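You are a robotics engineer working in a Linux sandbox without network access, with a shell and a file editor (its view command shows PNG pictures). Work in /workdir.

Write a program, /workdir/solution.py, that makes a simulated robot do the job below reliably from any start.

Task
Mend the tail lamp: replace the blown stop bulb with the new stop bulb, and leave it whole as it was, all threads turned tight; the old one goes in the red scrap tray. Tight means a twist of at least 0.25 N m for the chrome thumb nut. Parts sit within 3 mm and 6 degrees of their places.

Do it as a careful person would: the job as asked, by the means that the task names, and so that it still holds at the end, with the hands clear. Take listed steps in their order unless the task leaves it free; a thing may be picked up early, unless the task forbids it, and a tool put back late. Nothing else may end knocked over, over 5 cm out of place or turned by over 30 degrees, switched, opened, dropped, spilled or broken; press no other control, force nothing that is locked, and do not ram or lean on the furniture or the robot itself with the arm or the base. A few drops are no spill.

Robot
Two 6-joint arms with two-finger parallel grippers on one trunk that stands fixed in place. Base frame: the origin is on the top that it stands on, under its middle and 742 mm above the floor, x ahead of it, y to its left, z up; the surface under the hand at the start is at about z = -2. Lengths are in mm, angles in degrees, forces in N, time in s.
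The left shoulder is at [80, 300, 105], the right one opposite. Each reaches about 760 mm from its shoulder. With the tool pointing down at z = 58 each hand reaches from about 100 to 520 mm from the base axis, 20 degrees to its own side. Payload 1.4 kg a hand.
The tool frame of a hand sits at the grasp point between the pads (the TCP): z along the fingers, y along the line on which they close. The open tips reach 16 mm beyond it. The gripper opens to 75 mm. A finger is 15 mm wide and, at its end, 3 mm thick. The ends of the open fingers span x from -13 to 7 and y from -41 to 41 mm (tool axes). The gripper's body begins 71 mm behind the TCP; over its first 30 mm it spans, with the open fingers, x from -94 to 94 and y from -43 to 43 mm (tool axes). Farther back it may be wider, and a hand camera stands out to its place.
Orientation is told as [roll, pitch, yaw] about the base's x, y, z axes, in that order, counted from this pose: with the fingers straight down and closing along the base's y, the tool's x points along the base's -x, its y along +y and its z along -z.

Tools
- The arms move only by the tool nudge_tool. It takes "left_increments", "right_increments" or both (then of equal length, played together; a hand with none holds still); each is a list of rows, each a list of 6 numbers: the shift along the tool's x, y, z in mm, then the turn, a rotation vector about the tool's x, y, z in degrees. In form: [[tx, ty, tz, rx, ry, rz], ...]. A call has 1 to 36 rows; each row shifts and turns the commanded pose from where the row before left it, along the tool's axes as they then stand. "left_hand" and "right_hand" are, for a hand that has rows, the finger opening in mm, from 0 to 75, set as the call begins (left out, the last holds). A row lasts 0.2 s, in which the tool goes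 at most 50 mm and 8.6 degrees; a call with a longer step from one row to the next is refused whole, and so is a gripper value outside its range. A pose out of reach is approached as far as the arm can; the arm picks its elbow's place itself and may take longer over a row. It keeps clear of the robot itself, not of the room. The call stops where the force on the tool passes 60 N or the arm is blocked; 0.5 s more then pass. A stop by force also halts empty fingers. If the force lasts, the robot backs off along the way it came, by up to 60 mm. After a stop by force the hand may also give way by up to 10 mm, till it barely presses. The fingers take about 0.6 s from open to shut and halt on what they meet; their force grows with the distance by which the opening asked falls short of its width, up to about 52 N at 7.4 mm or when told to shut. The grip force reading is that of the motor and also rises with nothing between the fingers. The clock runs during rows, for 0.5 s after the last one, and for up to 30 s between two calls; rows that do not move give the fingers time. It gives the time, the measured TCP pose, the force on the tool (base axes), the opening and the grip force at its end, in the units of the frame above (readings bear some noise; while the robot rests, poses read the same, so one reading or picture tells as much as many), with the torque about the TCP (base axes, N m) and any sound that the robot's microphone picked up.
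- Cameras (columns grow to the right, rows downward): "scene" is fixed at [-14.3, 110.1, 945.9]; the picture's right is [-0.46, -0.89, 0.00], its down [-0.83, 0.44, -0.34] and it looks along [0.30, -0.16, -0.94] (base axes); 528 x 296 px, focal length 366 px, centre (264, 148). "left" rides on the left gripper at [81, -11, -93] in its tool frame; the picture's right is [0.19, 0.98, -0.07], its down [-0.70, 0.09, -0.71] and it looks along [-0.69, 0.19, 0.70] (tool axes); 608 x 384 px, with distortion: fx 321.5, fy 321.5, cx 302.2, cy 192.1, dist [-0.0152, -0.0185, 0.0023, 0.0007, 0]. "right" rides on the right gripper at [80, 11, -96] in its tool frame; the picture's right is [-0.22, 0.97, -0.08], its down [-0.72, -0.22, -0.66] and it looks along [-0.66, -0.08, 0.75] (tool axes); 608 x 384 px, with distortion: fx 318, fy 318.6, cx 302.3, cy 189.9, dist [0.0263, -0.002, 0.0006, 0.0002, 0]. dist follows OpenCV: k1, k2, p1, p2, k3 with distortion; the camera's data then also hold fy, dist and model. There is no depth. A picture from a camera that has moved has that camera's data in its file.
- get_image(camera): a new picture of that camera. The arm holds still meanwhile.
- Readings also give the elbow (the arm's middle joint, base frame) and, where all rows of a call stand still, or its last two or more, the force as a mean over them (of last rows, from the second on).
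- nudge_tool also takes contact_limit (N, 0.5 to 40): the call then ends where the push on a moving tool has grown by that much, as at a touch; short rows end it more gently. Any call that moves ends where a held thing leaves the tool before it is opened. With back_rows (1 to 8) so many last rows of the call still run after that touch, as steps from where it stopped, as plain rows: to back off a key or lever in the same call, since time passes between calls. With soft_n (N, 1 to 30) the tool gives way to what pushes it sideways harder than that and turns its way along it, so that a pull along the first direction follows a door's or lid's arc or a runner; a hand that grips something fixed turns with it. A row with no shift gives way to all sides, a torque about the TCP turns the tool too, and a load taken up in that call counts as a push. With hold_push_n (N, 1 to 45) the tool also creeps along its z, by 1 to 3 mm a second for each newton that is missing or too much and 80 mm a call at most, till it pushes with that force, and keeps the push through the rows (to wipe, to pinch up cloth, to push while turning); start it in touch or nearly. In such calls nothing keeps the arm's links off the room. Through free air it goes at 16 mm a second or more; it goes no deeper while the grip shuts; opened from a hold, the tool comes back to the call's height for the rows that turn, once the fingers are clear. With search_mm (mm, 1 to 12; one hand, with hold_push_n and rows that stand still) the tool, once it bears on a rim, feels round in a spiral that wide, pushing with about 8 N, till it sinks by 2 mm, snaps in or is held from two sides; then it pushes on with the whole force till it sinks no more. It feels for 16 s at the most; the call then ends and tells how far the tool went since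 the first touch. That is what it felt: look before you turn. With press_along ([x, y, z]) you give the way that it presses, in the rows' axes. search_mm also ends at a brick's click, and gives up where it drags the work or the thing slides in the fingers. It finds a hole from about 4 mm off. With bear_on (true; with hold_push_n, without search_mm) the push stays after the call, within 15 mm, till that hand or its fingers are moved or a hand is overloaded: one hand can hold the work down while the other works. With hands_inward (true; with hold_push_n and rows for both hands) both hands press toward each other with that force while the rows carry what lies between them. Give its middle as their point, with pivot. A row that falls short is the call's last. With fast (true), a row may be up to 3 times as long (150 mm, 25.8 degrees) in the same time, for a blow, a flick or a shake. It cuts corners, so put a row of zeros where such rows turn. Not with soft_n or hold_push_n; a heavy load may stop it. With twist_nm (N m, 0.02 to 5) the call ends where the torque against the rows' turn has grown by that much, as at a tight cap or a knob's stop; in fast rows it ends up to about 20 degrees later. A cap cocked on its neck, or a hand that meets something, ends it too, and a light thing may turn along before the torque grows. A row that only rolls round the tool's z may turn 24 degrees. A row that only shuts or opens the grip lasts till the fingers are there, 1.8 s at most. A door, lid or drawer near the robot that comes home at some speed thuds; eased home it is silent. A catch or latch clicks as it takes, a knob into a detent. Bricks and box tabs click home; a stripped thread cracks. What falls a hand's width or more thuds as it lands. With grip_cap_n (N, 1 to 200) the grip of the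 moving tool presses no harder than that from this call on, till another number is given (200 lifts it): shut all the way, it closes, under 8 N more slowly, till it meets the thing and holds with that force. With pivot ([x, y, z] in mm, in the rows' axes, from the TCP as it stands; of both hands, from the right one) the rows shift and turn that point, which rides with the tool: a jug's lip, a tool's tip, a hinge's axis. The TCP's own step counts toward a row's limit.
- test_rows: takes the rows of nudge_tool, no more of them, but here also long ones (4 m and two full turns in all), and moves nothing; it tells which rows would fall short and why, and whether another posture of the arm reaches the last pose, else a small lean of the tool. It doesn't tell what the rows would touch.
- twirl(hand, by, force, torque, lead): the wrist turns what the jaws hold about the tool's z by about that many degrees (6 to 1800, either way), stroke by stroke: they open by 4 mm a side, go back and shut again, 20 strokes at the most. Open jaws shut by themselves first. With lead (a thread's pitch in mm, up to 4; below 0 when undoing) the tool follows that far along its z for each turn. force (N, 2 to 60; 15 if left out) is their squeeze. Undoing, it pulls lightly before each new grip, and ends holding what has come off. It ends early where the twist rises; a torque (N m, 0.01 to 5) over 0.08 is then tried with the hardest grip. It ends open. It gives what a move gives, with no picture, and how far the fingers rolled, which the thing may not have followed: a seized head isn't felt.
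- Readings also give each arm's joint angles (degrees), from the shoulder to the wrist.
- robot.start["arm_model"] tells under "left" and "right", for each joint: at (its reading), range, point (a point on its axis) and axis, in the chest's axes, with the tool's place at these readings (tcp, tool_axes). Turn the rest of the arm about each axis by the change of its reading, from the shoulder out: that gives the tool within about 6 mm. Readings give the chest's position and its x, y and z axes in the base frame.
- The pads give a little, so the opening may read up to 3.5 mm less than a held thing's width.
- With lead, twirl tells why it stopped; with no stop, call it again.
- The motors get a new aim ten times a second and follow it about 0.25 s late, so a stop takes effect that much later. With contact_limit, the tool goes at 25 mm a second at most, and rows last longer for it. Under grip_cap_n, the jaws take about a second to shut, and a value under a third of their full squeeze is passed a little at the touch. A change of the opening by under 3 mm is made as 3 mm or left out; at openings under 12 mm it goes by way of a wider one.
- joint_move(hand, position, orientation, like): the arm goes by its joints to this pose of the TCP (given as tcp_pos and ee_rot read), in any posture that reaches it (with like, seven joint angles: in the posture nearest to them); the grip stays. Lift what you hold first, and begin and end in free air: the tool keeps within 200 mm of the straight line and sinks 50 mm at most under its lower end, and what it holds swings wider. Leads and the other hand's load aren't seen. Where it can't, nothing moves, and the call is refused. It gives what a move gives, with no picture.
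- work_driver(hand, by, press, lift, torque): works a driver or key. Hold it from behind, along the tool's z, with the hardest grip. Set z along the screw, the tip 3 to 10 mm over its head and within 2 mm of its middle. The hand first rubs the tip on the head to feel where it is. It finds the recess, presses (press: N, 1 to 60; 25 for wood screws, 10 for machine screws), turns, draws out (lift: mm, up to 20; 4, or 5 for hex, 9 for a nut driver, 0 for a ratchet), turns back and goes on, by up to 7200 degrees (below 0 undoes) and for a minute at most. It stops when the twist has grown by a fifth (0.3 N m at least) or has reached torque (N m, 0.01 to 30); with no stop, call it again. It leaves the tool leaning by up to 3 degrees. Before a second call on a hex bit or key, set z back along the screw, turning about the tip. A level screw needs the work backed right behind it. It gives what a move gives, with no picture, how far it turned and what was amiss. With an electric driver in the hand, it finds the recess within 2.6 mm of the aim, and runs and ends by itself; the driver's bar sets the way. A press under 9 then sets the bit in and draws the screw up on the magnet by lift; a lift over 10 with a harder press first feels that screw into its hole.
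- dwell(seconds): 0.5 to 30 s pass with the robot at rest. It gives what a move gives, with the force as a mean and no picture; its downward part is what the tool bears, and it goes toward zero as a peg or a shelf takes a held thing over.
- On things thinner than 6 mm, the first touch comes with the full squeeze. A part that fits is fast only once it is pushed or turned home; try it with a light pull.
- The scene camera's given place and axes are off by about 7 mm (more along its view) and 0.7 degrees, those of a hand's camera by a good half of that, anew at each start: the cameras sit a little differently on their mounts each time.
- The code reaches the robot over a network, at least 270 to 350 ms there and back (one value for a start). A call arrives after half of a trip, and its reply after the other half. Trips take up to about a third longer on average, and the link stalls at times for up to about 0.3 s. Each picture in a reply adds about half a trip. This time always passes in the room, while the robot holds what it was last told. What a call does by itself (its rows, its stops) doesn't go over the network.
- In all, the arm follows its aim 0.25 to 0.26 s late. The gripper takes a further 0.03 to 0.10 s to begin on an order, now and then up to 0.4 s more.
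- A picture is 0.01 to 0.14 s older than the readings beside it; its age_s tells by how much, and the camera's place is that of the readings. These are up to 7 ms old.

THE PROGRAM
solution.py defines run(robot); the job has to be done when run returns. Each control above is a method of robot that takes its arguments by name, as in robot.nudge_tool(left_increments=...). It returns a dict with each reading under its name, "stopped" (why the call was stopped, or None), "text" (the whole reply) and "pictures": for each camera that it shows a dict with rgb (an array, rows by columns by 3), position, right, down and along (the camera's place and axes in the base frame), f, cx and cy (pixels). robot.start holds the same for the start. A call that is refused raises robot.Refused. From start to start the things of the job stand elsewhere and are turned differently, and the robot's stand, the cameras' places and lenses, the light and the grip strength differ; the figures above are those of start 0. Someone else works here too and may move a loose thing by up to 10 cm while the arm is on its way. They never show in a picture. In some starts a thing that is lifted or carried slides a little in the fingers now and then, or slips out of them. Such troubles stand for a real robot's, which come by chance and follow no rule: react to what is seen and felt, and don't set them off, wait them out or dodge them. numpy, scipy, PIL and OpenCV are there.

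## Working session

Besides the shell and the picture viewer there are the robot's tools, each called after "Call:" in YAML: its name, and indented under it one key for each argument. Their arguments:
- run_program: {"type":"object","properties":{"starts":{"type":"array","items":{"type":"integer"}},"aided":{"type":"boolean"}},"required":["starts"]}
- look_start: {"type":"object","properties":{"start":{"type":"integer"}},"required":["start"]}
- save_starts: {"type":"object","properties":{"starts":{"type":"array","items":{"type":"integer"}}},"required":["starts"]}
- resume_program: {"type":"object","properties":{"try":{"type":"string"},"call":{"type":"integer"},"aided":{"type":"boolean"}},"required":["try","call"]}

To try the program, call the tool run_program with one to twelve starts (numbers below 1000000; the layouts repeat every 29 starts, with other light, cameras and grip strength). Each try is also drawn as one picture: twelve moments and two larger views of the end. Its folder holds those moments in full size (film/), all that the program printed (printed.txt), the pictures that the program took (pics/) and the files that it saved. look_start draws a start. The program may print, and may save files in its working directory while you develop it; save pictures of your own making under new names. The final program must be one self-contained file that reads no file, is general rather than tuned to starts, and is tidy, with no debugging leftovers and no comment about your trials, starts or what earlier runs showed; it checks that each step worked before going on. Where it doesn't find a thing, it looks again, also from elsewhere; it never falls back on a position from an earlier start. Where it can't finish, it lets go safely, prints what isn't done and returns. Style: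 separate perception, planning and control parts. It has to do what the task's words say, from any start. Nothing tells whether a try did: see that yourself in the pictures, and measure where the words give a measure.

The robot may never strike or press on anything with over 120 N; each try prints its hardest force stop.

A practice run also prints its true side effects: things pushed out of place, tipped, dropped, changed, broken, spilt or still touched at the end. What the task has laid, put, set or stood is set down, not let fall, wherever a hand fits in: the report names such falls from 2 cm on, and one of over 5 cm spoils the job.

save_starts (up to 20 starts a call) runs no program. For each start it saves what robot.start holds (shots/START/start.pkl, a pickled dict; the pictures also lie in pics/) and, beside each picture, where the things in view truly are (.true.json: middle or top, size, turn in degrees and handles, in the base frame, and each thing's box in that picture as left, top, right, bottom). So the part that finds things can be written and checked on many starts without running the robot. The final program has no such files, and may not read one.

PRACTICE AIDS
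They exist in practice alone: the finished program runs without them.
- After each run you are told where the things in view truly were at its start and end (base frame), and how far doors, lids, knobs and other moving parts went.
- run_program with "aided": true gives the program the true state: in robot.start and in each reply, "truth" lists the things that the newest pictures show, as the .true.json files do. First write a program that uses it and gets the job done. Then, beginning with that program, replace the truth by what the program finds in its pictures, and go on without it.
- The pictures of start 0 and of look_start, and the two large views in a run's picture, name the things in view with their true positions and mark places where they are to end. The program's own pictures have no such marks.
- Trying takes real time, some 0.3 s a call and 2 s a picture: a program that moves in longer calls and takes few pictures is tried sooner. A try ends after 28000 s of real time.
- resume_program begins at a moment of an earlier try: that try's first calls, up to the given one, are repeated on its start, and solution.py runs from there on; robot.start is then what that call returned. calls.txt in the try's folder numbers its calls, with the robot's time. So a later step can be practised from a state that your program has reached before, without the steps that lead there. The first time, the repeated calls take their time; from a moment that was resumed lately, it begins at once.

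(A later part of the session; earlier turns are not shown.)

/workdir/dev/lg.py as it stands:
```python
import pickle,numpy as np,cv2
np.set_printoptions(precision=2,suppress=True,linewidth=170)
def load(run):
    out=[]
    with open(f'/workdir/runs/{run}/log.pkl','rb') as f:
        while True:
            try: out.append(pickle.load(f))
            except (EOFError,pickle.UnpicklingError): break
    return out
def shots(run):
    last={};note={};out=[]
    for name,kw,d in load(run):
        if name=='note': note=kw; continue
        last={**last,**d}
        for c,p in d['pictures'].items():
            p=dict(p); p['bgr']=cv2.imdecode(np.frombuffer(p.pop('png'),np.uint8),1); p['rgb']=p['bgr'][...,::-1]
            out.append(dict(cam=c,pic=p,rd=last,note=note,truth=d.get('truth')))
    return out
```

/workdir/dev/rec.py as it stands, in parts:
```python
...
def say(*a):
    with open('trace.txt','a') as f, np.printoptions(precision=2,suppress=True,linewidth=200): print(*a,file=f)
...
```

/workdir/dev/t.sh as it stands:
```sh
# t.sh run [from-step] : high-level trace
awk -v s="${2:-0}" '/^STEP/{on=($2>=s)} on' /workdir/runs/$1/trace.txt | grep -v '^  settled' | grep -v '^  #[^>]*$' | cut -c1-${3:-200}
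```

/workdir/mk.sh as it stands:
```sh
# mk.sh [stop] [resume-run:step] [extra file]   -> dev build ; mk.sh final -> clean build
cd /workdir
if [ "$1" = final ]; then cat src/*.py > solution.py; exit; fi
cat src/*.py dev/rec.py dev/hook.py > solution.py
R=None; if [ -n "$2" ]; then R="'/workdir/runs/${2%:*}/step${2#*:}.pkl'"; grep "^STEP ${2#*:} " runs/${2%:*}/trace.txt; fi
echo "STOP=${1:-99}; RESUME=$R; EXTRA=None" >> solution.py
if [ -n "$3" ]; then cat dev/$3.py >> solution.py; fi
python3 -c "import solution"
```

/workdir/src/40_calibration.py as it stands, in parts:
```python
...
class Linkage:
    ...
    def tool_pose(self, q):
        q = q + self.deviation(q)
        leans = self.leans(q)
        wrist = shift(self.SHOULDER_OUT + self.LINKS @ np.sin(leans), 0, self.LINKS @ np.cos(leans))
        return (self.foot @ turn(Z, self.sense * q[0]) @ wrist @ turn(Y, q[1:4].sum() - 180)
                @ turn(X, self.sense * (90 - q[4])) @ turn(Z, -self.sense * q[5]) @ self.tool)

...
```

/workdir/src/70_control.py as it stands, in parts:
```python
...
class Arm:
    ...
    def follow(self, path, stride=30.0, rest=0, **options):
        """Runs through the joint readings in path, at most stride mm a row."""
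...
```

```bash
cd /workdir && ls runs/014_start0 runs/015_start0 | head -60; cat dev/x1.py dev/x2.py; cat dev/sf.py | head -120
```

```text
runs/014_start0:
calls.txt
film
film.png
log.pkl
pics
printed.txt
solution.py
step1.pkl
step10.pkl
step2.pkl
step3.pkl
step4.pkl
step5.pkl
step6.pkl
step7.pkl
step8.pkl
step9.pkl
trace.txt

runs/015_start0:
calls.txt
film
film.png
log.pkl
pics
printed.txt
solution.py
trace.txt
def EXTRA(j):
    b=j.bench.lamp.old_bulb; spots=j.planner.spots(b,b.seat); goals=[(p,0.) for p in b.alike(b.seat)]
    a=j.fetch(b,goals,True); goal=flat_pose(*b.seat[:3,3],heading((a.pose@b.in_hand)[:3,0]))
    T=lambda h,d=(0,0): shift(*d,h)@goal@inverse(b.in_hand); rel=lambda:((a.pose@b.in_hand@shift(z=-31))-b.seat@shift(z=-31))[:3,3]
    for d in ((0,0),(1,0),(2,0),(3,0),(-1,0),(-2,0),(0,1),(0,2),(0,-1),(0,-2)):
        a.line(T(24,d),4); a.line(T(19,d),2); a.settle(T(18,d),.4,.4,6); r0=rel()
        a.line(T(8,d),1.5,bearing=True,rest=1); r1=rel(); f1=a.reading('force')
        if r1[2]<13: a.line(T(1,d),1.5,bearing=True,rest=1)
        say('XX',d,r0,r1,f1,rel(),a.reading('force'))
    a.line(T(24),4); a.line(T(19),2); a.settle(T(18),.4,.4,6)
    for h in (8,0,-8,-16,-24,-32): a.line(T(h),2,bearing=True,rest=1); say('XX press',h,rel(),a.reading('force'))
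    a.ease(); j.lift(a); j.look(a)
    p=min(spots,key=lambda s:s[1])[0]; g,_=j.hover(a,[(x,0.) for x in b.alike(shift(*p[:2,3],31.5))]); j.lower(a,g); j.release(a); j.look(a); say('XX stood',_truth(b,b.pose)); j.link.call('dwell',seconds=10); j.look(a); say('XX stood',_truth(b,b.pose))
def EXTRA(j):
    a=j.arms['right']; rng=np.random.default_rng(1); K=a.nominal
    for q0 in ([0,-10,120,30,45,-54],[-5,20,85,72,90,60]):
        q0=np.array(q0,float); a.follow([q0],rest=1)
        for name in ('back','dither','fastdither'):
            out=[]
            for t in range(4):
                goal=q0+rng.normal(size=6)*1.0; cmd=goal.copy(); a.follow([cmd],rest=1,bearing=True); e=[]
                for it in range(4):
                    if it: cmd=cmd+goal-a.joints
                    h=np.array([.4,.9,.8,-.7,.6,.8])
                    path=[cmd-1.3*h,cmd-1.3*h,cmd-.65*h,cmd] if name=='back' else [cmd+h*s*(-1)**(k+1) for k,s in enumerate((1,.85,.7,.55,.4,.25,.1,0)) for _ in range(2 if name=='dither' else 1)]
                    a.follow(path,40,bearing=True,rest=1); e.append(np.r_[np.linalg.norm((a.read_pose-K.tool_pose(goal))[:3,3]),a.joints-goal])
                out.append(e)
            out=np.array(out); say('XX',name,out[:,:,0].round(1).tolist(),np.sqrt((out[:,1:,1:]**2).mean((0,1))))
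    P=[]
    for i in range(6): a.nudge([a.STILL]); P.append(np.r_[a.reading('tcp_pos'),a.reading('ee_rot')])
    say('XX still',np.std(P,0))
# offline shape fitting helpers
from lg import *
import os
exec(open('/workdir/dev/base.py').read()); exec(open('/workdir/dev/kin.py').read())
exec(open('/workdir/src/10_geometry.py').read()); exec(open('/workdir/src/20_shape.py').read())
def tool_of(rd,c): return pose(rpy2R(rd[c+'_ee_rot']),rd[c+'_tcp_pos'])
def draw(pic,items,sc=2,crop=None,gamma=0.8):
    im=cv2.resize((255*(pic.rgb[...,::-1]/255)**gamma).astype(np.uint8),None,fx=sc,fy=sc,interpolation=cv2.INTER_CUBIC); allp=[]
    for shape,place,screen in items:
        t=Trace(pic,shape,place,screen)
        if len(t.pixels)==0: continue
        o,c=pic.edges_across(t.pixels,t.normals,1.5); allp.append(t.pixels)
        for p,oo,cc in zip(t.pixels,o,c): cv2.circle(im,tuple(int(v) for v in ((p+0.5)*sc-0.5)*16),18,(0,255,0) if cc>0.3 and abs(oo)<0.8 else (255,0,255),-1,cv2.LINE_AA,4)
    if crop is not None and allp:
        c=(np.vstack(allp).min(0)+np.vstack(allp).max(0))/2*sc
        im=cv2.getRectSubPix(im,crop,(float(int(c[0]))+.5,float(int(c[1]))+.5))
    return im
def grid(ims,cols,out='/workdir/dev/m.png'):
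    ims=list(ims)
    while len(ims)%cols: ims.append(np.zeros_like(ims[0]))
    cv2.imwrite(out,np.vstack([np.hstack(ims[i:i+cols]) for i in range(0,len(ims),cols)]))
def nearest_on(ends,pts):
    d=ends[:,1]-ends[:,0]; t=(((pts[:,None]-ends[:,0])*d).sum(2)/(d*d).sum(1)).clip(0,1); q=ends[:,0]+t[...,None]*d
    i=((q-pts[:,None])**2).sum(2).argmin(1); return q[np.arange(len(pts)),i]
def shape_fit(obs,make,par,sig,iters=4,reach=2.0):
    """obs: dicts pic,guess,spread,u,screen,key; make(par,key)->Shape"""
    names=list(sig); p0=dict(par); par=dict(par)
    for it in range(iters):
        cache={}; Hh=np.diag([1/sig[n]**2 for n in names]); g=np.array([(p0[n]-par[n])/sig[n]**2 for n in names]); res=[]; back=[]; G={}
        for o in obs:
            k=o.get('key')
            if k not in cache: cache[k]=[make(par,k)]+[make({**par,n:par[n]+0.01},k) for n in names]
            sh=cache[k]; pic=o['pic']; pl=o['guess']@from_step(o['spread']@o['u']); t=Trace(pic,sh[0],pl,o['screen'])
            if len(t.pixels)<8: continue
            off,cl=pic.edges_across(t.pixels,t.normals,reach); w=cl**2/(1+(off/(0.4*reach))**2)/0.64; eye=inverse(pl)[:3,3]
            A=np.einsum('ni,nij->nj',t.normals,t.motion)@o['spread']
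            B=np.array([((pic.project(apply(pl,nearest_on(s.contour(eye),t.points)))-t.pixels)*t.normals).sum(1)*100 for s in sh[1:]]).T
            w=w*(np.abs(B).max(1)<12)
            G.setdefault(o.get('group',id(o)),[]).append((o,A,B,w,off)); res.append((cl*np.exp(-(off/1.2)**2)).mean()); o['match']=res[-1]
        for L in G.values():
            os_=[l[0] for l in L]; A,B,w,off=[np.concatenate([l[i] for l in L]) for i in (1,2,3,4)]
            AA=np.linalg.inv(A.T@(A*w[:,None])+np.eye(A.shape[1])); AB=A.T@(B*w[:,None]); ga=A.T@(w*off)-os_[0]['u']
            Hh+=B.T@(B*w[:,None])-AB.T@AA@AB; g+=B.T@(w*off)-AB.T@AA@ga; back+=[(o,AA,AB,ga) for o in os_]
        d=np.linalg.solve(Hh,g)
        for n,x in zip(names,d): par[n]+=x
        for o,AA,AB,ga in back: o['u']=o['u']+AA@(ga-AB@d); o['place']=o['guess']@from_step(o['spread']@o['u'])
        print('it',it,'match',np.mean(res).round(3),'step',np.abs(d).max().round(2),flush=True)
    sd=np.sqrt(np.diag(np.linalg.inv(Hh)))
    print({n:round(float(v),2) for n,v in par.items()}); print('sd>0.15',{n:round(float(s),2) for n,s in zip(names,sd) if s>0.15})
    return par
def mkobs(pic,shape,guess,spread,screen=Shape(),key=None,**kw):
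    f=Fit(pic,shape,guess,spread,screen,**kw); pic._nearness=None
    return dict(pic=pic,guess=guess,spread=spread,u=np.linalg.lstsq(spread,step_between(guess,f.place),rcond=None)[0],screen=screen,key=key,match=f.match,count=f.count,place=f.place,info=f.information)
exec(open('/workdir/src/30_parts.py').read())
def mount_of(rd,c,pic):
    g=inverse(pic.stated)@tool_of(rd,c); cam=inverse(g); S=np.eye(6); S[:3,3:]=cross_matrix(cam[:3,3])*np.pi/180; S[:3,:3]=cam[:3,:3]
    return inverse(Fit(pic,finger_outline(rd[c+'_gripper_width']),g,S@np.diag([2.4,2.4,5,.25,.25,.25])).place)
def prep(run,mrun=None):
    S=[s for s in shots(run) if s['cam']!='scene']; M={}
    for s in ([s for s in shots(mrun) if s['cam']!='scene'] if mrun else S)[:2]: M[s['cam']]=mount_of(s['rd'],s['cam'],Picture(s['pic']))
    for s in S:
        c=s['cam']; s['M']=M[c]; s['tool']=tool_of(s['rd'],c); s['screen']=hand_bulk(s['rd'][c+'_gripper_width']).at(inverse(M[c]))
        s['T']={}
        for t in s['truth'] or []: s['T'].setdefault(t['name'],[]).append(t)
    return S
def lamp_truth(start):
    T={}
    for t in json.load(open(f'/workdir/shots/{start}/pics/000_scene.true.json'))['things']: T.setdefault(t['name'],[]).append(t)
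    s=T['chrome lamp surround'][0]; n=[np.array(t['centre']) for t in T['chrome thumb nut']]
    return flat_pose(*s['centre'][:2],T['red scrap tray'][0]['foot_top_z'][0],heading(n[1]-n[0]) if len(n)>1 else s['yaw']),s['size'][0]/260
def scan(obs,make,par,names,rng=6,step=0.75):
    par=dict(par)
    for n in names:
        vs=par[n]+np.arange(-rng,rng+.01,step); sc=[]
        for v in vs:
            cache={}; a=b=0
            try:
              for o in obs:
                k=o.get('key')
                if k not in cache: cache[k]=make({**par,n:v},k)
                t=Trace(o['pic'],cache[k],o['place'],o['screen'])
                if len(t.pixels)<3: continue
                off,cl=o['pic'].edges_across(t.pixels,t.normals,2); a+=(cl*np.exp(-(off/1.2)**2)).sum(); b+=len(off)
            except Exception as e: pass
            sc.append(a/(b+1))
        par[n]=float(vs[np.argmax(sc)]); print(n,round(par[n],1),round(max(sc),3),end='; ',flush=True)
    print(); return par
def tagged(run,*tags):
    L=load(run); rd={}; out=[]
    for i,(n,kw,d) in enumerate(L):
        if n!='note': rd={**rd,**d}
        elif 'tool' in kw and (not tags or kw.get('tag') in tags):
            c,p=list(L[i-1][2]['pictures'].items())[0]; p=dict(p); p['rgb']=cv2.imdecode(np.frombuffer(p.pop('png'),np.uint8),1)[...,::-1]
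            w=rd[c+'_gripper_width']
            out.append(dict(kw,pic=Picture(p),cam=c,opening=w,view=inverse(kw['tool']@kw['M']),screen=hand_bulk(w).at(inverse(kw['M'])),truth=L[i-1][2].get('truth')))
    return out
```

View /workdir/start0/pics/000_scene.png

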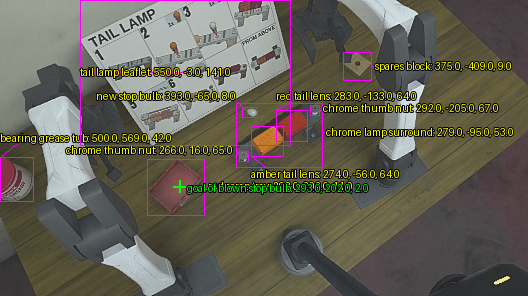

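```bash
cd /workdir && cat > dev/x3.py <<'E'
def EXTRA(j):
    for side,q0 in (('right',[10,0,105,75,90,30]),('left',[10,0,115,30,55,-50])):
        a=j.arms[side]; K=a.nominal; q0=np.array(q0,float); a.follow([q0],rest=1)
        for k in range(6) if side=='right' else (2,3,4):
            q=a.joints; p0=a.read_pose; e=np.eye(6)[k]; d=(K.tool_pose(q+.01*e)-K.tool_pose(q))[:3,3]*100; c0=a.aim.copy(); out=[]
            st=[.04,.1,.1,.08,.08,.1][k]
            for n in list(range(1,13))+list(range(11,-9,-1)):
                a.follow([c0+e*st*n],bearing=True); out.append((a.read_pose-p0)[:3,3]@d/(d@d))
            say('XX',side,k+1,'mm/deg',np.linalg.norm(d).round(1),'lead0',(c0-q)[k].round(2),'step',st,(np.diff(np.r_[0,out])*100).round().astype(int))
E
sh mk.sh 99 "" x3
```

```text
(no output)
```

Call:
run_program:
  starts: [4,9]
  aided: true

```text
start 4: the program ran to its end; ended at 307 s after 290 calls; force stops 0; side effects: none; picture: runs/017_start4/film.png
truly, at the start (base frame, mm): amber tail lens middle [242.0, 6.0, 64.0], turned -86.0 degrees; red tail lens middle [247.0, -72.0, 64.0], turned -86.0 degrees; chrome lamp surround middle [245.0, -33.0, 53.0], turned -86.0 degrees; new stop bulb middle [362.0, 7.0, 6.0], turned 34.0 degrees; chrome thumb nut middle [237.0, 80.0, 66.0], turned -154.0 degrees; chrome thumb nut middle [252.0, -147.0, 64.0], turned -86.0 degrees; red scrap tray inside top [251.0, 179.0, 0.0], turned -109.0 degrees; red scrap tray middle [251.0, 179.0, 9.0], turned -109.0 degrees; tail lamp leaflet middle [497.0, -83.0, 122.0], turned -90.0 degrees; insulating tape roll middle [595.0, -515.0, 6.0], turned -85.0 degrees; bearing grease tub middle [553.0, 624.0, 37.0], turned -78.0 degrees; primer aerosol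 middle [578.0, -627.0, 88.0], turned -94.0 degrees
truly, at the end (base frame, mm): amber tail lens middle [242.0, 6.0, 64.0], turned -86.0 degrees; red tail lens middle [247.0, -72.0, 64.0], turned -86.0 degrees; chrome lamp surround middle [245.0, -33.0, 53.0], turned -86.0 degrees; new stop bulb middle [362.0, 7.0, 6.0], turned 34.0 degrees; chrome thumb nut middle [237.0, 80.0, 66.0], turned -154.0 degrees; chrome thumb nut middle [252.0, -147.0, 64.0], turned -86.0 degrees; red scrap tray inside top [251.0, 179.0, 0.0], turned -109.0 degrees; spares block middle [223.0, -373.0, 8.0], turned -118.0 degrees; red scrap tray middle [251.0, 179.0, 9.0], turned -109.0 degrees; tail lamp leaflet middle [497.0, -83.0, 122.0], turned -90.0 degrees; insulating tape roll middle [595.0, -515.0, 6.0], turned -85.0 degrees

start 9: the program ran to its end; ended at 302 s after 290 calls; force stops 0; side effects: none; picture: runs/017_start9/film.png
truly, at the start (base frame, mm): amber tail lens middle [285.0, 39.0, 63.0], turned -91.0 degrees; red tail lens middle [284.0, -38.0, 63.0], turned -91.0 degrees; chrome lamp surround middle [284.0, 1.0, 52.0], turned -91.0 degrees; new stop bulb middle [170.0, 34.0, 7.0], turned -149.0 degrees; chrome thumb nut middle [287.0, 112.0, 64.0], turned 93.0 degrees; chrome thumb nut middle [282.0, -111.0, 63.0], turned -91.0 degrees; red scrap tray inside top [336.0, 306.0, 0.0], turned -71.0 degrees; red scrap tray middle [336.0, 306.0, 9.0], turned -71.0 degrees; spares block middle [298.0, -353.0, 8.0], turned -45.0 degrees; tail lamp leaflet middle [551.0, -127.0, 124.0], turned -82.0 degrees; insulating tape roll middle [570.0, -464.0, 6.0], turned 101.0 degrees; primer aerosol middle [600.0, -592.0, 95.0], turned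 -51.0 degrees; bearing grease tub middle [578.0, 612.0, 39.0], turned -46.0 degrees
truly, at the end (base frame, mm): amber tail lens middle [285.0, 39.0, 63.0], turned -91.0 degrees; red tail lens middle [284.0, -38.0, 63.0], turned -91.0 degrees; chrome lamp surround middle [284.0, 1.0, 52.0], turned -91.0 degrees; new stop bulb middle [170.0, 34.0, 7.0], turned -149.0 degrees; chrome thumb nut middle [287.0, 112.0, 64.0], turned 93.0 degrees; chrome thumb nut middle [282.0, -111.0, 63.0], turned -91.0 degrees; red scrap tray inside top [336.0, 306.0, 0.0], turned -71.0 degrees; spares block middle [298.0, -353.0, 8.0], turned -45.0 degrees; red scrap tray middle [336.0, 306.0, 9.0], turned -71.0 degrees; tail lamp leaflet middle [551.0, -127.0, 124.0], turned -82.0 degrees; insulating tape roll middle [570.0, -464.0, 6.0], turned 101.0 degrees
```

```bash
cd /workdir && grep -h XX runs/017_start4/trace.txt runs/017_start9/trace.txt | tr -s ' '
```

```text
XX right 1 mm/deg 4.1 lead0 0.2 step 0.04 [ 15 6 17 -2 0 0 0 0 15 0 10 0 0 0 0 0 0 0 0 -7 0 0 0 0 0 -21 10 0 0 0 -18 5]
XX right 2 mm/deg 3.7 lead0 -0.13 step 0.1 [ 3 0 0 3 0 0 11 0 11 0 21 -3 0 0 0 -3 -5 0 0 -3 4 0 -1 0 0 -1 -44 3 0 -3 0 -55]
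XX right 3 mm/deg 5.7 lead0 -0.08 step 0.1 [ -1 0 0 0 26 3 4 42 6 -2 0 34 1 0 2 0 -29 -4 1 0 -18 -35 -4 -6 0 0 -12 -40 -5 -16 0 0]
XX right 4 mm/deg 4.2 lead0 -0.06 step 0.08 [ 0 1 1 -1 10 33 -3 0 0 0 1 -1 0 0 0 0 -4 0 0 -3 0 0 -14 1 -37 0 -7 -1 0 -23 -1 0]
XX right 5 mm/deg 2.9 lead0 -0.09 step 0.08 [ 0 17 0 0 14 0 0 0 24 0 15 6 0 0 -10 0 7 3 -17 3 0 0 -15 -18 0 -2 -45 7 -7 0 -18 -4]
XX right 6 mm/deg 0.8 lead0 0.2 step 0.1 [ 0 36 0 0 18 30 0 0 49 17 0 0 0 0 0 -4 0 0 -58 -40 0 0 0 15 0 0 0 0 -91 0 8 0]
XX left 3 mm/deg 7.6 lead0 0.3 step 0.1 [ 18 7 22 0 1 12 3 16 12 9 0 2 0 -1 2 -11 0 0 0 -11 -20 0 -10 1 -3 -30 -1 0 0 -43 -1 -10]
XX left 4 mm/deg 4.0 lead0 0.02 step 0.08 [ 0 0 0 0 0 2 30 3 -2 0 0 31 -1 0 -4 0 0 -4 2 0 0 -64 3 0 1 1 -102 11 0 0 -39 1]
XX left 5 mm/deg 3.0 lead0 -0.11 step 0.08 [ 0 0 27 -8 3 10 -1 0 -3 15 0 0 0 0 0 -17 3 0 0 0 -2 0 0 -5 -4 0 -3 -17 0 -26 0 -22]
XX right 1 mm/deg 4.1 lead0 0.2 step 0.04 [ 5 -5 30 0 -1 0 0 19 -3 0 1 0 0 0 0 0 0 0 0 -8 -7 -1 0 0 0 0 -9 -9 0 0 0 0]
XX right 2 mm/deg 3.7 lead0 -0.27 step 0.1 [ 0 3 0 4 -11 0 3 -3 37 0 3 0 0 0 -3 0 4 -3 0 -5 2 0 0 0 -24 2 0 -3 -21 0 -3 0]
XX right 3 mm/deg 5.7 lead0 0.03 step 0.1 [ -2 -9 1 -3 0 24 0 0 1 38 2 -1 3 0 0 7 -2 0 -1 -9 -8 0 -38 -20 0 -1 -19 -3 -2 -44 -4 -12]
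XX right 4 mm/deg 4.2 lead0 -0.11 step 0.08 [ 0 0 0 13 1 39 -2 0 0 2 0 25 0 -1 1 -3 -8 0 0 -37 2 -2 0 0 0 -44 1 0 0 0 0 -56]
XX right 5 mm/deg 2.9 lead0 0.04 step 0.08 [ -4 17 -6 12 10 -13 13 0 0 7 0 14 2 -14 0 -6 8 3 0 -14 0 -3 0 -10 -14 -14 -3 0 -21 0 -18 3]
XX right 6 mm/deg 0.8 lead0 -0.17 step 0.1 [ 0 -24 -23 12 0 41 8 0 85 24 0 37 -16 14 0 0 0 0 -22 0 0 0 0 0 0 0 -29 0 -12 0 -61 0]
XX left 3 mm/deg 7.6 lead0 0.32 step 0.1 [ 0 19 13 8 0 1 10 13 18 9 1 33 0 0 -1 0 -32 -6 0 0 -45 0 -5 -2 -35 -25 1 -14 -2 0 -29 -13]
XX left 4 mm/deg 4.0 lead0 -0.08 step 0.08 [ -7 -3 0 2 1 -1 19 0 0 1 0 0 0 0 0 0 -1 0 0 0 -3 1 0 -51 -1 0 0 -1 0 0 -6 -39]
XX left 5 mm/deg 3.0 lead0 0.02 step 0.08 [ 33 -3 13 0 -4 1 0 -1 0 30 -4 1 0 0 0 0 23 -15 -20 0 -7 -15 0 -3 0 0 -23 11 -3 -13 -2 0]
```

```bash
cd /workdir; ls -l --time-style=full-iso solution.py runs/017_start4/trace.txt runs/017_start9/trace.txt runs/017_start4/solution.py runs/017_start9/solution.py | cut -c24-; sh dev/t.sh 014_start0 1 170 | grep -v '^sight' | awk '/^STEP 6/{skip=1} /^STEP 7/{skip=0} !skip' | head -120
```

```text
t 101336 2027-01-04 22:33:24.522617113 +0000 runs/017_start4/solution.py
t  30130 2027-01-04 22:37:40.473605934 +0000 runs/017_start4/trace.txt
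t 101336 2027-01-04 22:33:22.431832240 +0000 runs/017_start9/solution.py
t  30021 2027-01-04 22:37:25.452479195 +0000 runs/017_start9/trace.txt
t 101336 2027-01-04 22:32:52.976630709 +0000 solution.py
STEP 1 take off the nut at the amber end call 38 t 121.6 cpu 61
carry surround right 9.4 direct [282.4 -91.6  68.9] tilt 0.0 yaw 97.5 0.7 s
stroke right [ 20. 220.] [267.8  19.5  79.6] tilt 0.0 yaw -82.5
inseat nut at the amber end m0.61/77 [-0.4  -0.09  0.69  0.01  0.01  0.  ]  ERR [-0.2  0.7  0.6] ttilt 0
inhand nut at the amber end [(0.57, 63), (0.56, 62)] [ 0.15 -0.19 -0.08  0.05 -0.28  0.  ]  ERR [-0.9  1.1 -0.4] ttilt 0
inhand nut at the amber end [(0.48, 64), (0.47, 63)] [ 0.14  0.   -0.27  0.08  0.17 -0.  ]  ERR [-2.2  1.6  1. ] ttilt 0
hover nut at the amber end [230.  90.   0.] tilt 0.0 yaw 157.5 q [ 71.  35.  74.  71.  88. -86.]
  #128 nudge contact_limit=4 right=12 t=419.4 [231.7  84.1  21.8] [  0.7  -1.6 158.7] [-1.2 -3.1 -0.7] w 23.0 30.6 >> stopped in row 8 (right hand): the force on the tool
release nut at the amber end [230.   87.9   2.4] tilt 0.4 yaw 157.9 vs seat [-37.8   68.37 -57.76]
STEP 2 take off the nut at the red end call 130 t 423.2 cpu 71
carry surround right 9.4 direct [282.4 -91.6  68.8] tilt 0.0 yaw 97.5 0.3 s
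stroke right [ 10. 210.] [ 297.  -202.7   79.6] tilt 0.0 yaw -82.5
inseat nut at the red end m0.60/77 [-0.26 -0.09  2.12 -0.34  0.05 -0.  ]  ERR [ 0.  -1.1  0.1] ttilt 0
inhand nut at the red end [(0.5, 63), (0.59, 58)] [ 5.75 -0.97 -5.08 -0.18 -6.57  0.  ]  ERR [-1.6  4.3 -5.2] ttilt 1
inhand nut at the red end [(0.46, 59), (0.51, 59)] [ 1.68 -0.16 -2.33  0.01 -1.41 -0.  ]  ERR [ 0.3 -8.  -8.7] ttilt 7
hover nut at the red end [ 310. -270.    0.] tilt 0.0 yaw -82.5 q [ -7.   0. 122.  61.  82.  74.]
  #193 nudge contact_limit=4 right=15 t=630.3 [ 301.1 -265.6   17.8] [ -1.    9.6 -81.6] [-0.7  0.6  1.2] w 22.6 31.0 >> stopped in row 15 (right hand): the force on the 
release nut at the red end [ 307.8 -269.1   -8.1] tilt 0.4 yaw -82.3 vs seat [ 10.83 -66.39 -68.26]
STEP 3 take off the surround call 195 t 634.1 cpu 78
carry surround right 9.4 direct [282.4 -91.6  68.9] tilt 0.0 yaw 97.5 0.1 s
inhand surround [(0.79, 308), (0.79, 308)] [-1.03 -0.14  0.78  0.28  0.12 -0.  ]  ERR [-0.8 -1.7  1.1] ttilt 0
inhand surround [(0.79, 308), (0.79, 307)] [ 0.41 -0.05 -0.12  0.07  0.08 -0.06]  ERR [ 0.6 -0.6  1. ] ttilt 1
hover surround [150. -70.   0.] tilt 0.0 yaw 97.5 q [ 72.   4. 114.  62.  88. -26.]
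TROUBLE 210 the place on the bench is taken
inhand surround [(0.82, 308), (0.83, 308)] [-0.44  0.03  0.09  0.05 -0.11  0.07]  ERR [-0.3 -2.2  0.4] ttilt 1
hover surround [ 260. -380.    0.] tilt 0.0 yaw -67.5 q [-30.  -4. 123.  62.  90.  36.]
  #217 nudge contact_limit=4 right=14 t=690.0 [ 253.6 -380.2   14.8] [ -0.9   1.7 -66.6] [-1.4  1.1  0.5] w 55.3 36.1 >> stopped in row 9 (right hand): the force on the t
release surround [ 260.7 -380.7    1. ] tilt 0.4 yaw -67.6 vs seat [ -21.67 -289.09  -50.35]
STEP 4 take off the red lens call 219 t 694.2 cpu 89
carry red lens right 8.7 direct [ 287.4 -129.9   74.4] tilt 0.0 yaw 97.5 0.7 s
inhand red lens [(0.64, 173), (0.64, 173)] [-1.04 -0.31  0.17 -0.13  1.14 -0.26]  ERR [ 0.7 -0.4  1.2] ttilt 0
inhand red lens [(0.61, 174), (0.61, 174)] [ 0.07 -0.02 -0.03 -0.13  0.19  0.02]  ERR [ 0.1 -1.7  0.2] ttilt 2
hover red lens [ 410. -280.    0.] tilt 0.0 yaw 37.5 q [  6.  25.  87.  69.  88. -33.]
  #236 nudge contact_limit=4 right=15 t=734.4 [ 403.4 -285.    22.9] [ 2.1 -0.7 38.4] [ 0.2 -0.4 -0.1] w 43.0 16.9 >> stopped in row 9 (right hand): the force on the tool
release red lens [ 408.4 -281.6    1.6] tilt 0.3 yaw 37.3 vs seat [ 121.   -151.68  -46.81]
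STEP 5 scrap the blown bulb call 238 t 738.6 cpu 97
confirm scrap tray 241 m0.85/10 score 0.46 [300.3 199.7   0. ] tilt 0.0 yaw 115.4 [0. 0. 0.]  ERR [ 8.  -5.9  0.6] ttilt 0
carry blown bulb right 8.3 direct [ 287.4 -129.9   69.4] tilt 0.0 yaw -67.5 0.6 s
  #250 nudge right=6 t=770.5 [ 283.6 -133.3  100. ] [ -1.    1.4 -66.5] [-1.7  0.5  0. ] w 21.6 20.2 >> heard: pop
inhand blown bulb [(0.65, 79), (0.65, 79)] [ 0.06  0.29  2.06 -0.4  -1.51  0.  ]  ERR [ 0.5 -0.6  1.7] ttilt 1
inhand blown bulb [(0.73, 77), (0.7, 80)] [ 0.9  -0.18  0.93  0.12  1.42 -0.  ]  ERR [-3.5 -0.6  3.7] ttilt 46
hover blown bulb [294.2 194.5  30.8] tilt 45.0 yaw -140.0 q [ 68.  34.  81.  23. 110.  21.]
  #257 nudge contact_limit=4 right=12 t=786.9 [301.9 191.8  33.6] [ -1.3 -44.9  41.1] [-1.  -0.8  0.4] w 21.6 20.2 >> stopped in row 10 (right hand): the force on the too
release blown bulb [296.  195.8  33.4] tilt 45.7 yaw -140.2 vs seat [  8.53 325.76 -30.46]
STEP 7 press home the new bulb call 468 t 1304.8 cpu 213
carry new bulb right 5.6 direct [ 287.4 -129.7   79.1] tilt 0.0 yaw -67.5 0.3 s
inseat new bulb m0.35/35 [-1.82 -2.93 -9.05 -0.04  0.27  0.  ]  ERR [  0.3   4.3 -13.3] ttilt 82
pressed (30,) {'rows': 20} [  1.15   0.38 -11.53] [-1.6 -4.5 22.7]
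release new bulb [ 288.6 -129.4   52.1] tilt 0.3 yaw -67.5 vs seat [  1.15   0.38 -11.53]
inseat new bulb m0.36/24 [ -1.04   1.52 -12.6   -0.04  -0.13  -0.  ]  ERR [ -0.2   2.9 -16.9] ttilt 82
STEP 8 put back the red lens call 486 t 1341.5 cpu 219
confirm red lens 489 m0.54/162 score 0.68 [ 407.9 -281.     0.7] tilt 0.1 yaw 37.1 [1.2 1.2 0.7]  ERR [ 0.9 -1.1  0.4] ttilt 0
carry red lens right 3.9 direct [ 407.8 -280.9   26.7] tilt 0.1 yaw 37.1 0.0 s
confirm red lens 491 m0.68/183 score 0.87 [ 407.3 -279.6    1.2] tilt 0.2 yaw 37.3 [-0.5  1.4  0.5]  ERR [0.3 0.3 0.9] ttilt 0
inhand red lens [(0.63, 174), (0.63, 174)] [-1.12 -0.17  0.05 -0.12  1.18 -0.03]  ERR [-0.2 -1.3  1.2] ttilt 1
inhand red lens [(0.64, 173), (0.64, 173)] [-0.2  -0.11  0.08  0.05  0.2  -0.3 ]  ERR [-0.4 -0.2  0.3] ttilt 1
hover red lens [ 287.4 -129.7   48.2] tilt 0.0 yaw 97.5 q [ 42.   7.  98.  75.  87. -56.]
inhand red lens [(0.64, 174), (0.64, 174)] [ 0.04  0.07  0.02 -0.05 -0.21  0.24]  ERR [ 0.1 -1.1  0.7] ttilt 2
ease at [-0.34 -0.65  0.39] [1.  1.5 6.1]
release red lens [ 286.9 -130.4   49. ] tilt 0.5 yaw 97.6 vs seat [-0.54 -0.66  0.78]
inseat red lens m0.69/187 [ 0.08 -0.09  0.38  0.1   0.23  0.24]  ERR [ 0.4 -0.4  0.3] ttilt 0
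STEP 9 put back the surround call 528 t 1419.6 cpu 229
confirm surround 530 m0.78/336 score 0.81 [ 2.621e+02 -3.810e+02  2.000e-01] tilt 0.3 yaw -67.7 [ 0.8 -2.6  0.2]  ERR [ 0.7 -2.1  0.1] ttilt 0
carry surround right 5.1 direct [ 262.  -381.    17.7] tilt 0.3 yaw -67.7 0.0 s
confirm surround 532 m0.90/297 score 0.63 [ 2.611e+02 -3.800e+02  3.000e-01] tilt 0.4 yaw -68.0 [-1.   1.1  0.2]  ERR [-0.3 -1.1  0.2] ttilt 0
inhand surround [(0.82, 310), (0.82, 310)] [-0.77 -0.21  0.21 -0.02  0.17  0.26]  ERR [ 0.3 -0.6 -0.1] ttilt 0
inhand surround [(0.78, 313), (0.78, 313)] [-0.02  0.07  0.16 -0.17  0.12 -0.06]  ERR [ 0.4 -0.8 -0.2] ttilt 1
hover surround [282.4 -91.6  51.2] tilt 0.0 yaw 97.5 q [ 48.  13.  93.  75.  88. -49.]
inhand surround [(0.82, 269), (0.82, 269)] [ 0.17 -0.06 -0.13  0.07  0.01 -0.  ]  ERR [ 0.5 -1.2 -0.4] ttilt 0
ease at [-0.   -0.62 -0.12] [0.7 0.7 3.9]
release surround [282.4 -93.2  51.4] tilt 0.2 yaw 97.5 vs seat [-0.01 -1.63  0.19]
inseat surround m0.74/90 [-0.07  0.11 -0.13 -0.19  0.04 -0.04]  ERR [ 0.1  0.1 -0. ] ttilt 0
STEP 10 screw on the nut at the red end call 561 t 1491.7 cpu 242
confirm nut at the red end 564 m0.70/60 score 0.89 [ 307.6 -261.5    0.6] tilt 0.1 yaw 0.0 [-0.9  0.2  0.6]  ERR [-0.1 -1.3  0.4] ttilt 0
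carry nut at the red end right 5.6 direct [ 307.6 -261.5   20.1] tilt 0.1 yaw -60.0 0.2 s
confirm nut at the red end 568 m0.66/76 score 0.88 [ 307.5 -260.8    1.4] tilt 0.0 yaw -60.0 [-0.2  0.8  0.8]  ERR [-0.3 -0.5  1.2] ttilt 0
inhand nut at the red end [(0.47, 63), (0.48, 65)] [-1.04 -0.06 -0.89 -0.07  0.18 -0.  ]  ERR [ 0.8 -0.1  0.5] ttilt 1
inhand nut at the red end [(0.5, 62), (0.53, 61)] [ 0.08 -0.12 -0.14 -0.08  0.34 -0.  ]  ERR [ 0.1 -0.3 -0.4] ttilt 0
hover nut at the red end [ 297.  -202.3   59.9] tilt 0.0 yaw 7.5 q [ 19.   5. 103.  73.  89.  11.]
inhand nut at the red end [(0.5, 62), (0.59, 65)] [ 6.39 -0.7  -5.63 -0.24 -7.17 -0.  ]  ERR [ 6.2 -0.3 -5.9] ttilt 1
ease at [2.07 0.57 5.73] [1.6 1.2 4.1]
release nut at the red end [ 298.8 -202.    66.1] tilt 0.4 yaw 7.7 vs seat [1.82 0.3  6.12]
stroke right [ 10. 210.] [ 297.  -202.3   79.4] tilt 0.0 yaw -82.5
inseat nut at the red end m0.16/81 None 
TROUBLE 609 the fingers missed the nut at the red end
stroke right [ 10. 210.] [ 297.  -202.3   79.4] tilt 0.0 yaw -82.5
inseat nut at the red end m0.15/78 None 
TROUBLE 619 the fingers missed the nut at the red end
stroke right [ 10. 210.] [ 297.  -202.3   79.4] tilt 0.0 yaw -82.5
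inseat nut at the red end m0.18/59 None 
TROUBLE 626 the fingers missed the nut at the red end
END 626
```

```bash
cd /workdir && sh dev/t.sh 014_start0 0 170 | grep 'confirm new' | awk '{print $4,$5,$7,$8}' | tr '\n' ';' ; cd dev; python3 o.py 014_start0 5 2.5 200x200 $(sh t.sh 014_start0 0 170 | grep 'confirm new' | awk '{print $4":-1"}' | uniq | head -15)
```

```text
38 m0.62/72 0.56 [387.5;263 m0.24/86 0.89 NO;263 m0.15/54 0.34 NO;265 m0.65/87 0.88 [387.1;267 m0.24/89 0.88 NO;267 m0.18/59 0.33 NO;269 m0.63/67 0.77 [386.3;271 m0.66/64 0.8 [387.6;273 m0.62/81 0.81 [385.7;291 m0.18/86 0.89 NO;291 m0.32/31 0.76 NO;291 m0.16/73 0.27 NO;293 m0.45/75 0.88 [;295 m0.18/86 0.89 NO;295 m0.18/69 0.53 NO;297 m0.29/83 0.89 NO;297 m0.26/54 0.62 NO;300 m0.40/61 0.48 [;303 m0.22/85 0.89 NO;303 m0.25/61 0.43 NO;306 m0.57/65 0.88 [;310 m0.19/88 0.89 NO;310 m0.31/23 0.75 NO;310 m0.14/68 0.34 NO;331 m0.20/82 0.89 NO;331 m0.36/28 0.66 NO;331 m0.23/64 0.43 NO;335 m0.18/62 0.68 NO;335 m0.21/53 0.37 NO;342 m0.18/56 0.35 NO;345 m0.18/44 0.29 NO;350 m0.41/19 0.42 NO;353 m0.24/52 0.29 NO;356 m0.24/71 0.18 NO;360 m0.54/77 0.89 [;362 m0.21/87 0.89 NO;362 m0.34/18 0.39 NO;362 m0.15/67 0.35 NO;368 m0.20/42 0.27 NO;374 m0.44/12 0.28 NO;377 m0.28/35 0.8 NO;388 m0.18/63 0.61 NO;390 m0.26/41 0.34 NO;392 m0.29/45 0.43 NO;392 m0.14/54 0.28 NO;396 m0.23/45 0.49 NO;398 m0.31/50 0.43 NO;402 m0.17/86 0.89 NO;402 m0.23/77 0.53 NO;402 m0.22/45 0.28 NO;416 m0.23/39 0.29 NO;419 m0.18/49 0.33 NO;424 m0.15/42 0.38 NO;424 m0.15/63 0.27 NO;424 m0.37/26 0.42 NO;427 m0.30/49 0.76 NO;427 m0.12/50 0.5 NO;429 m0.47/70 0.66 [;431 m0.46/97 0.85 [;435 m0.59/86 0.57 [;
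```

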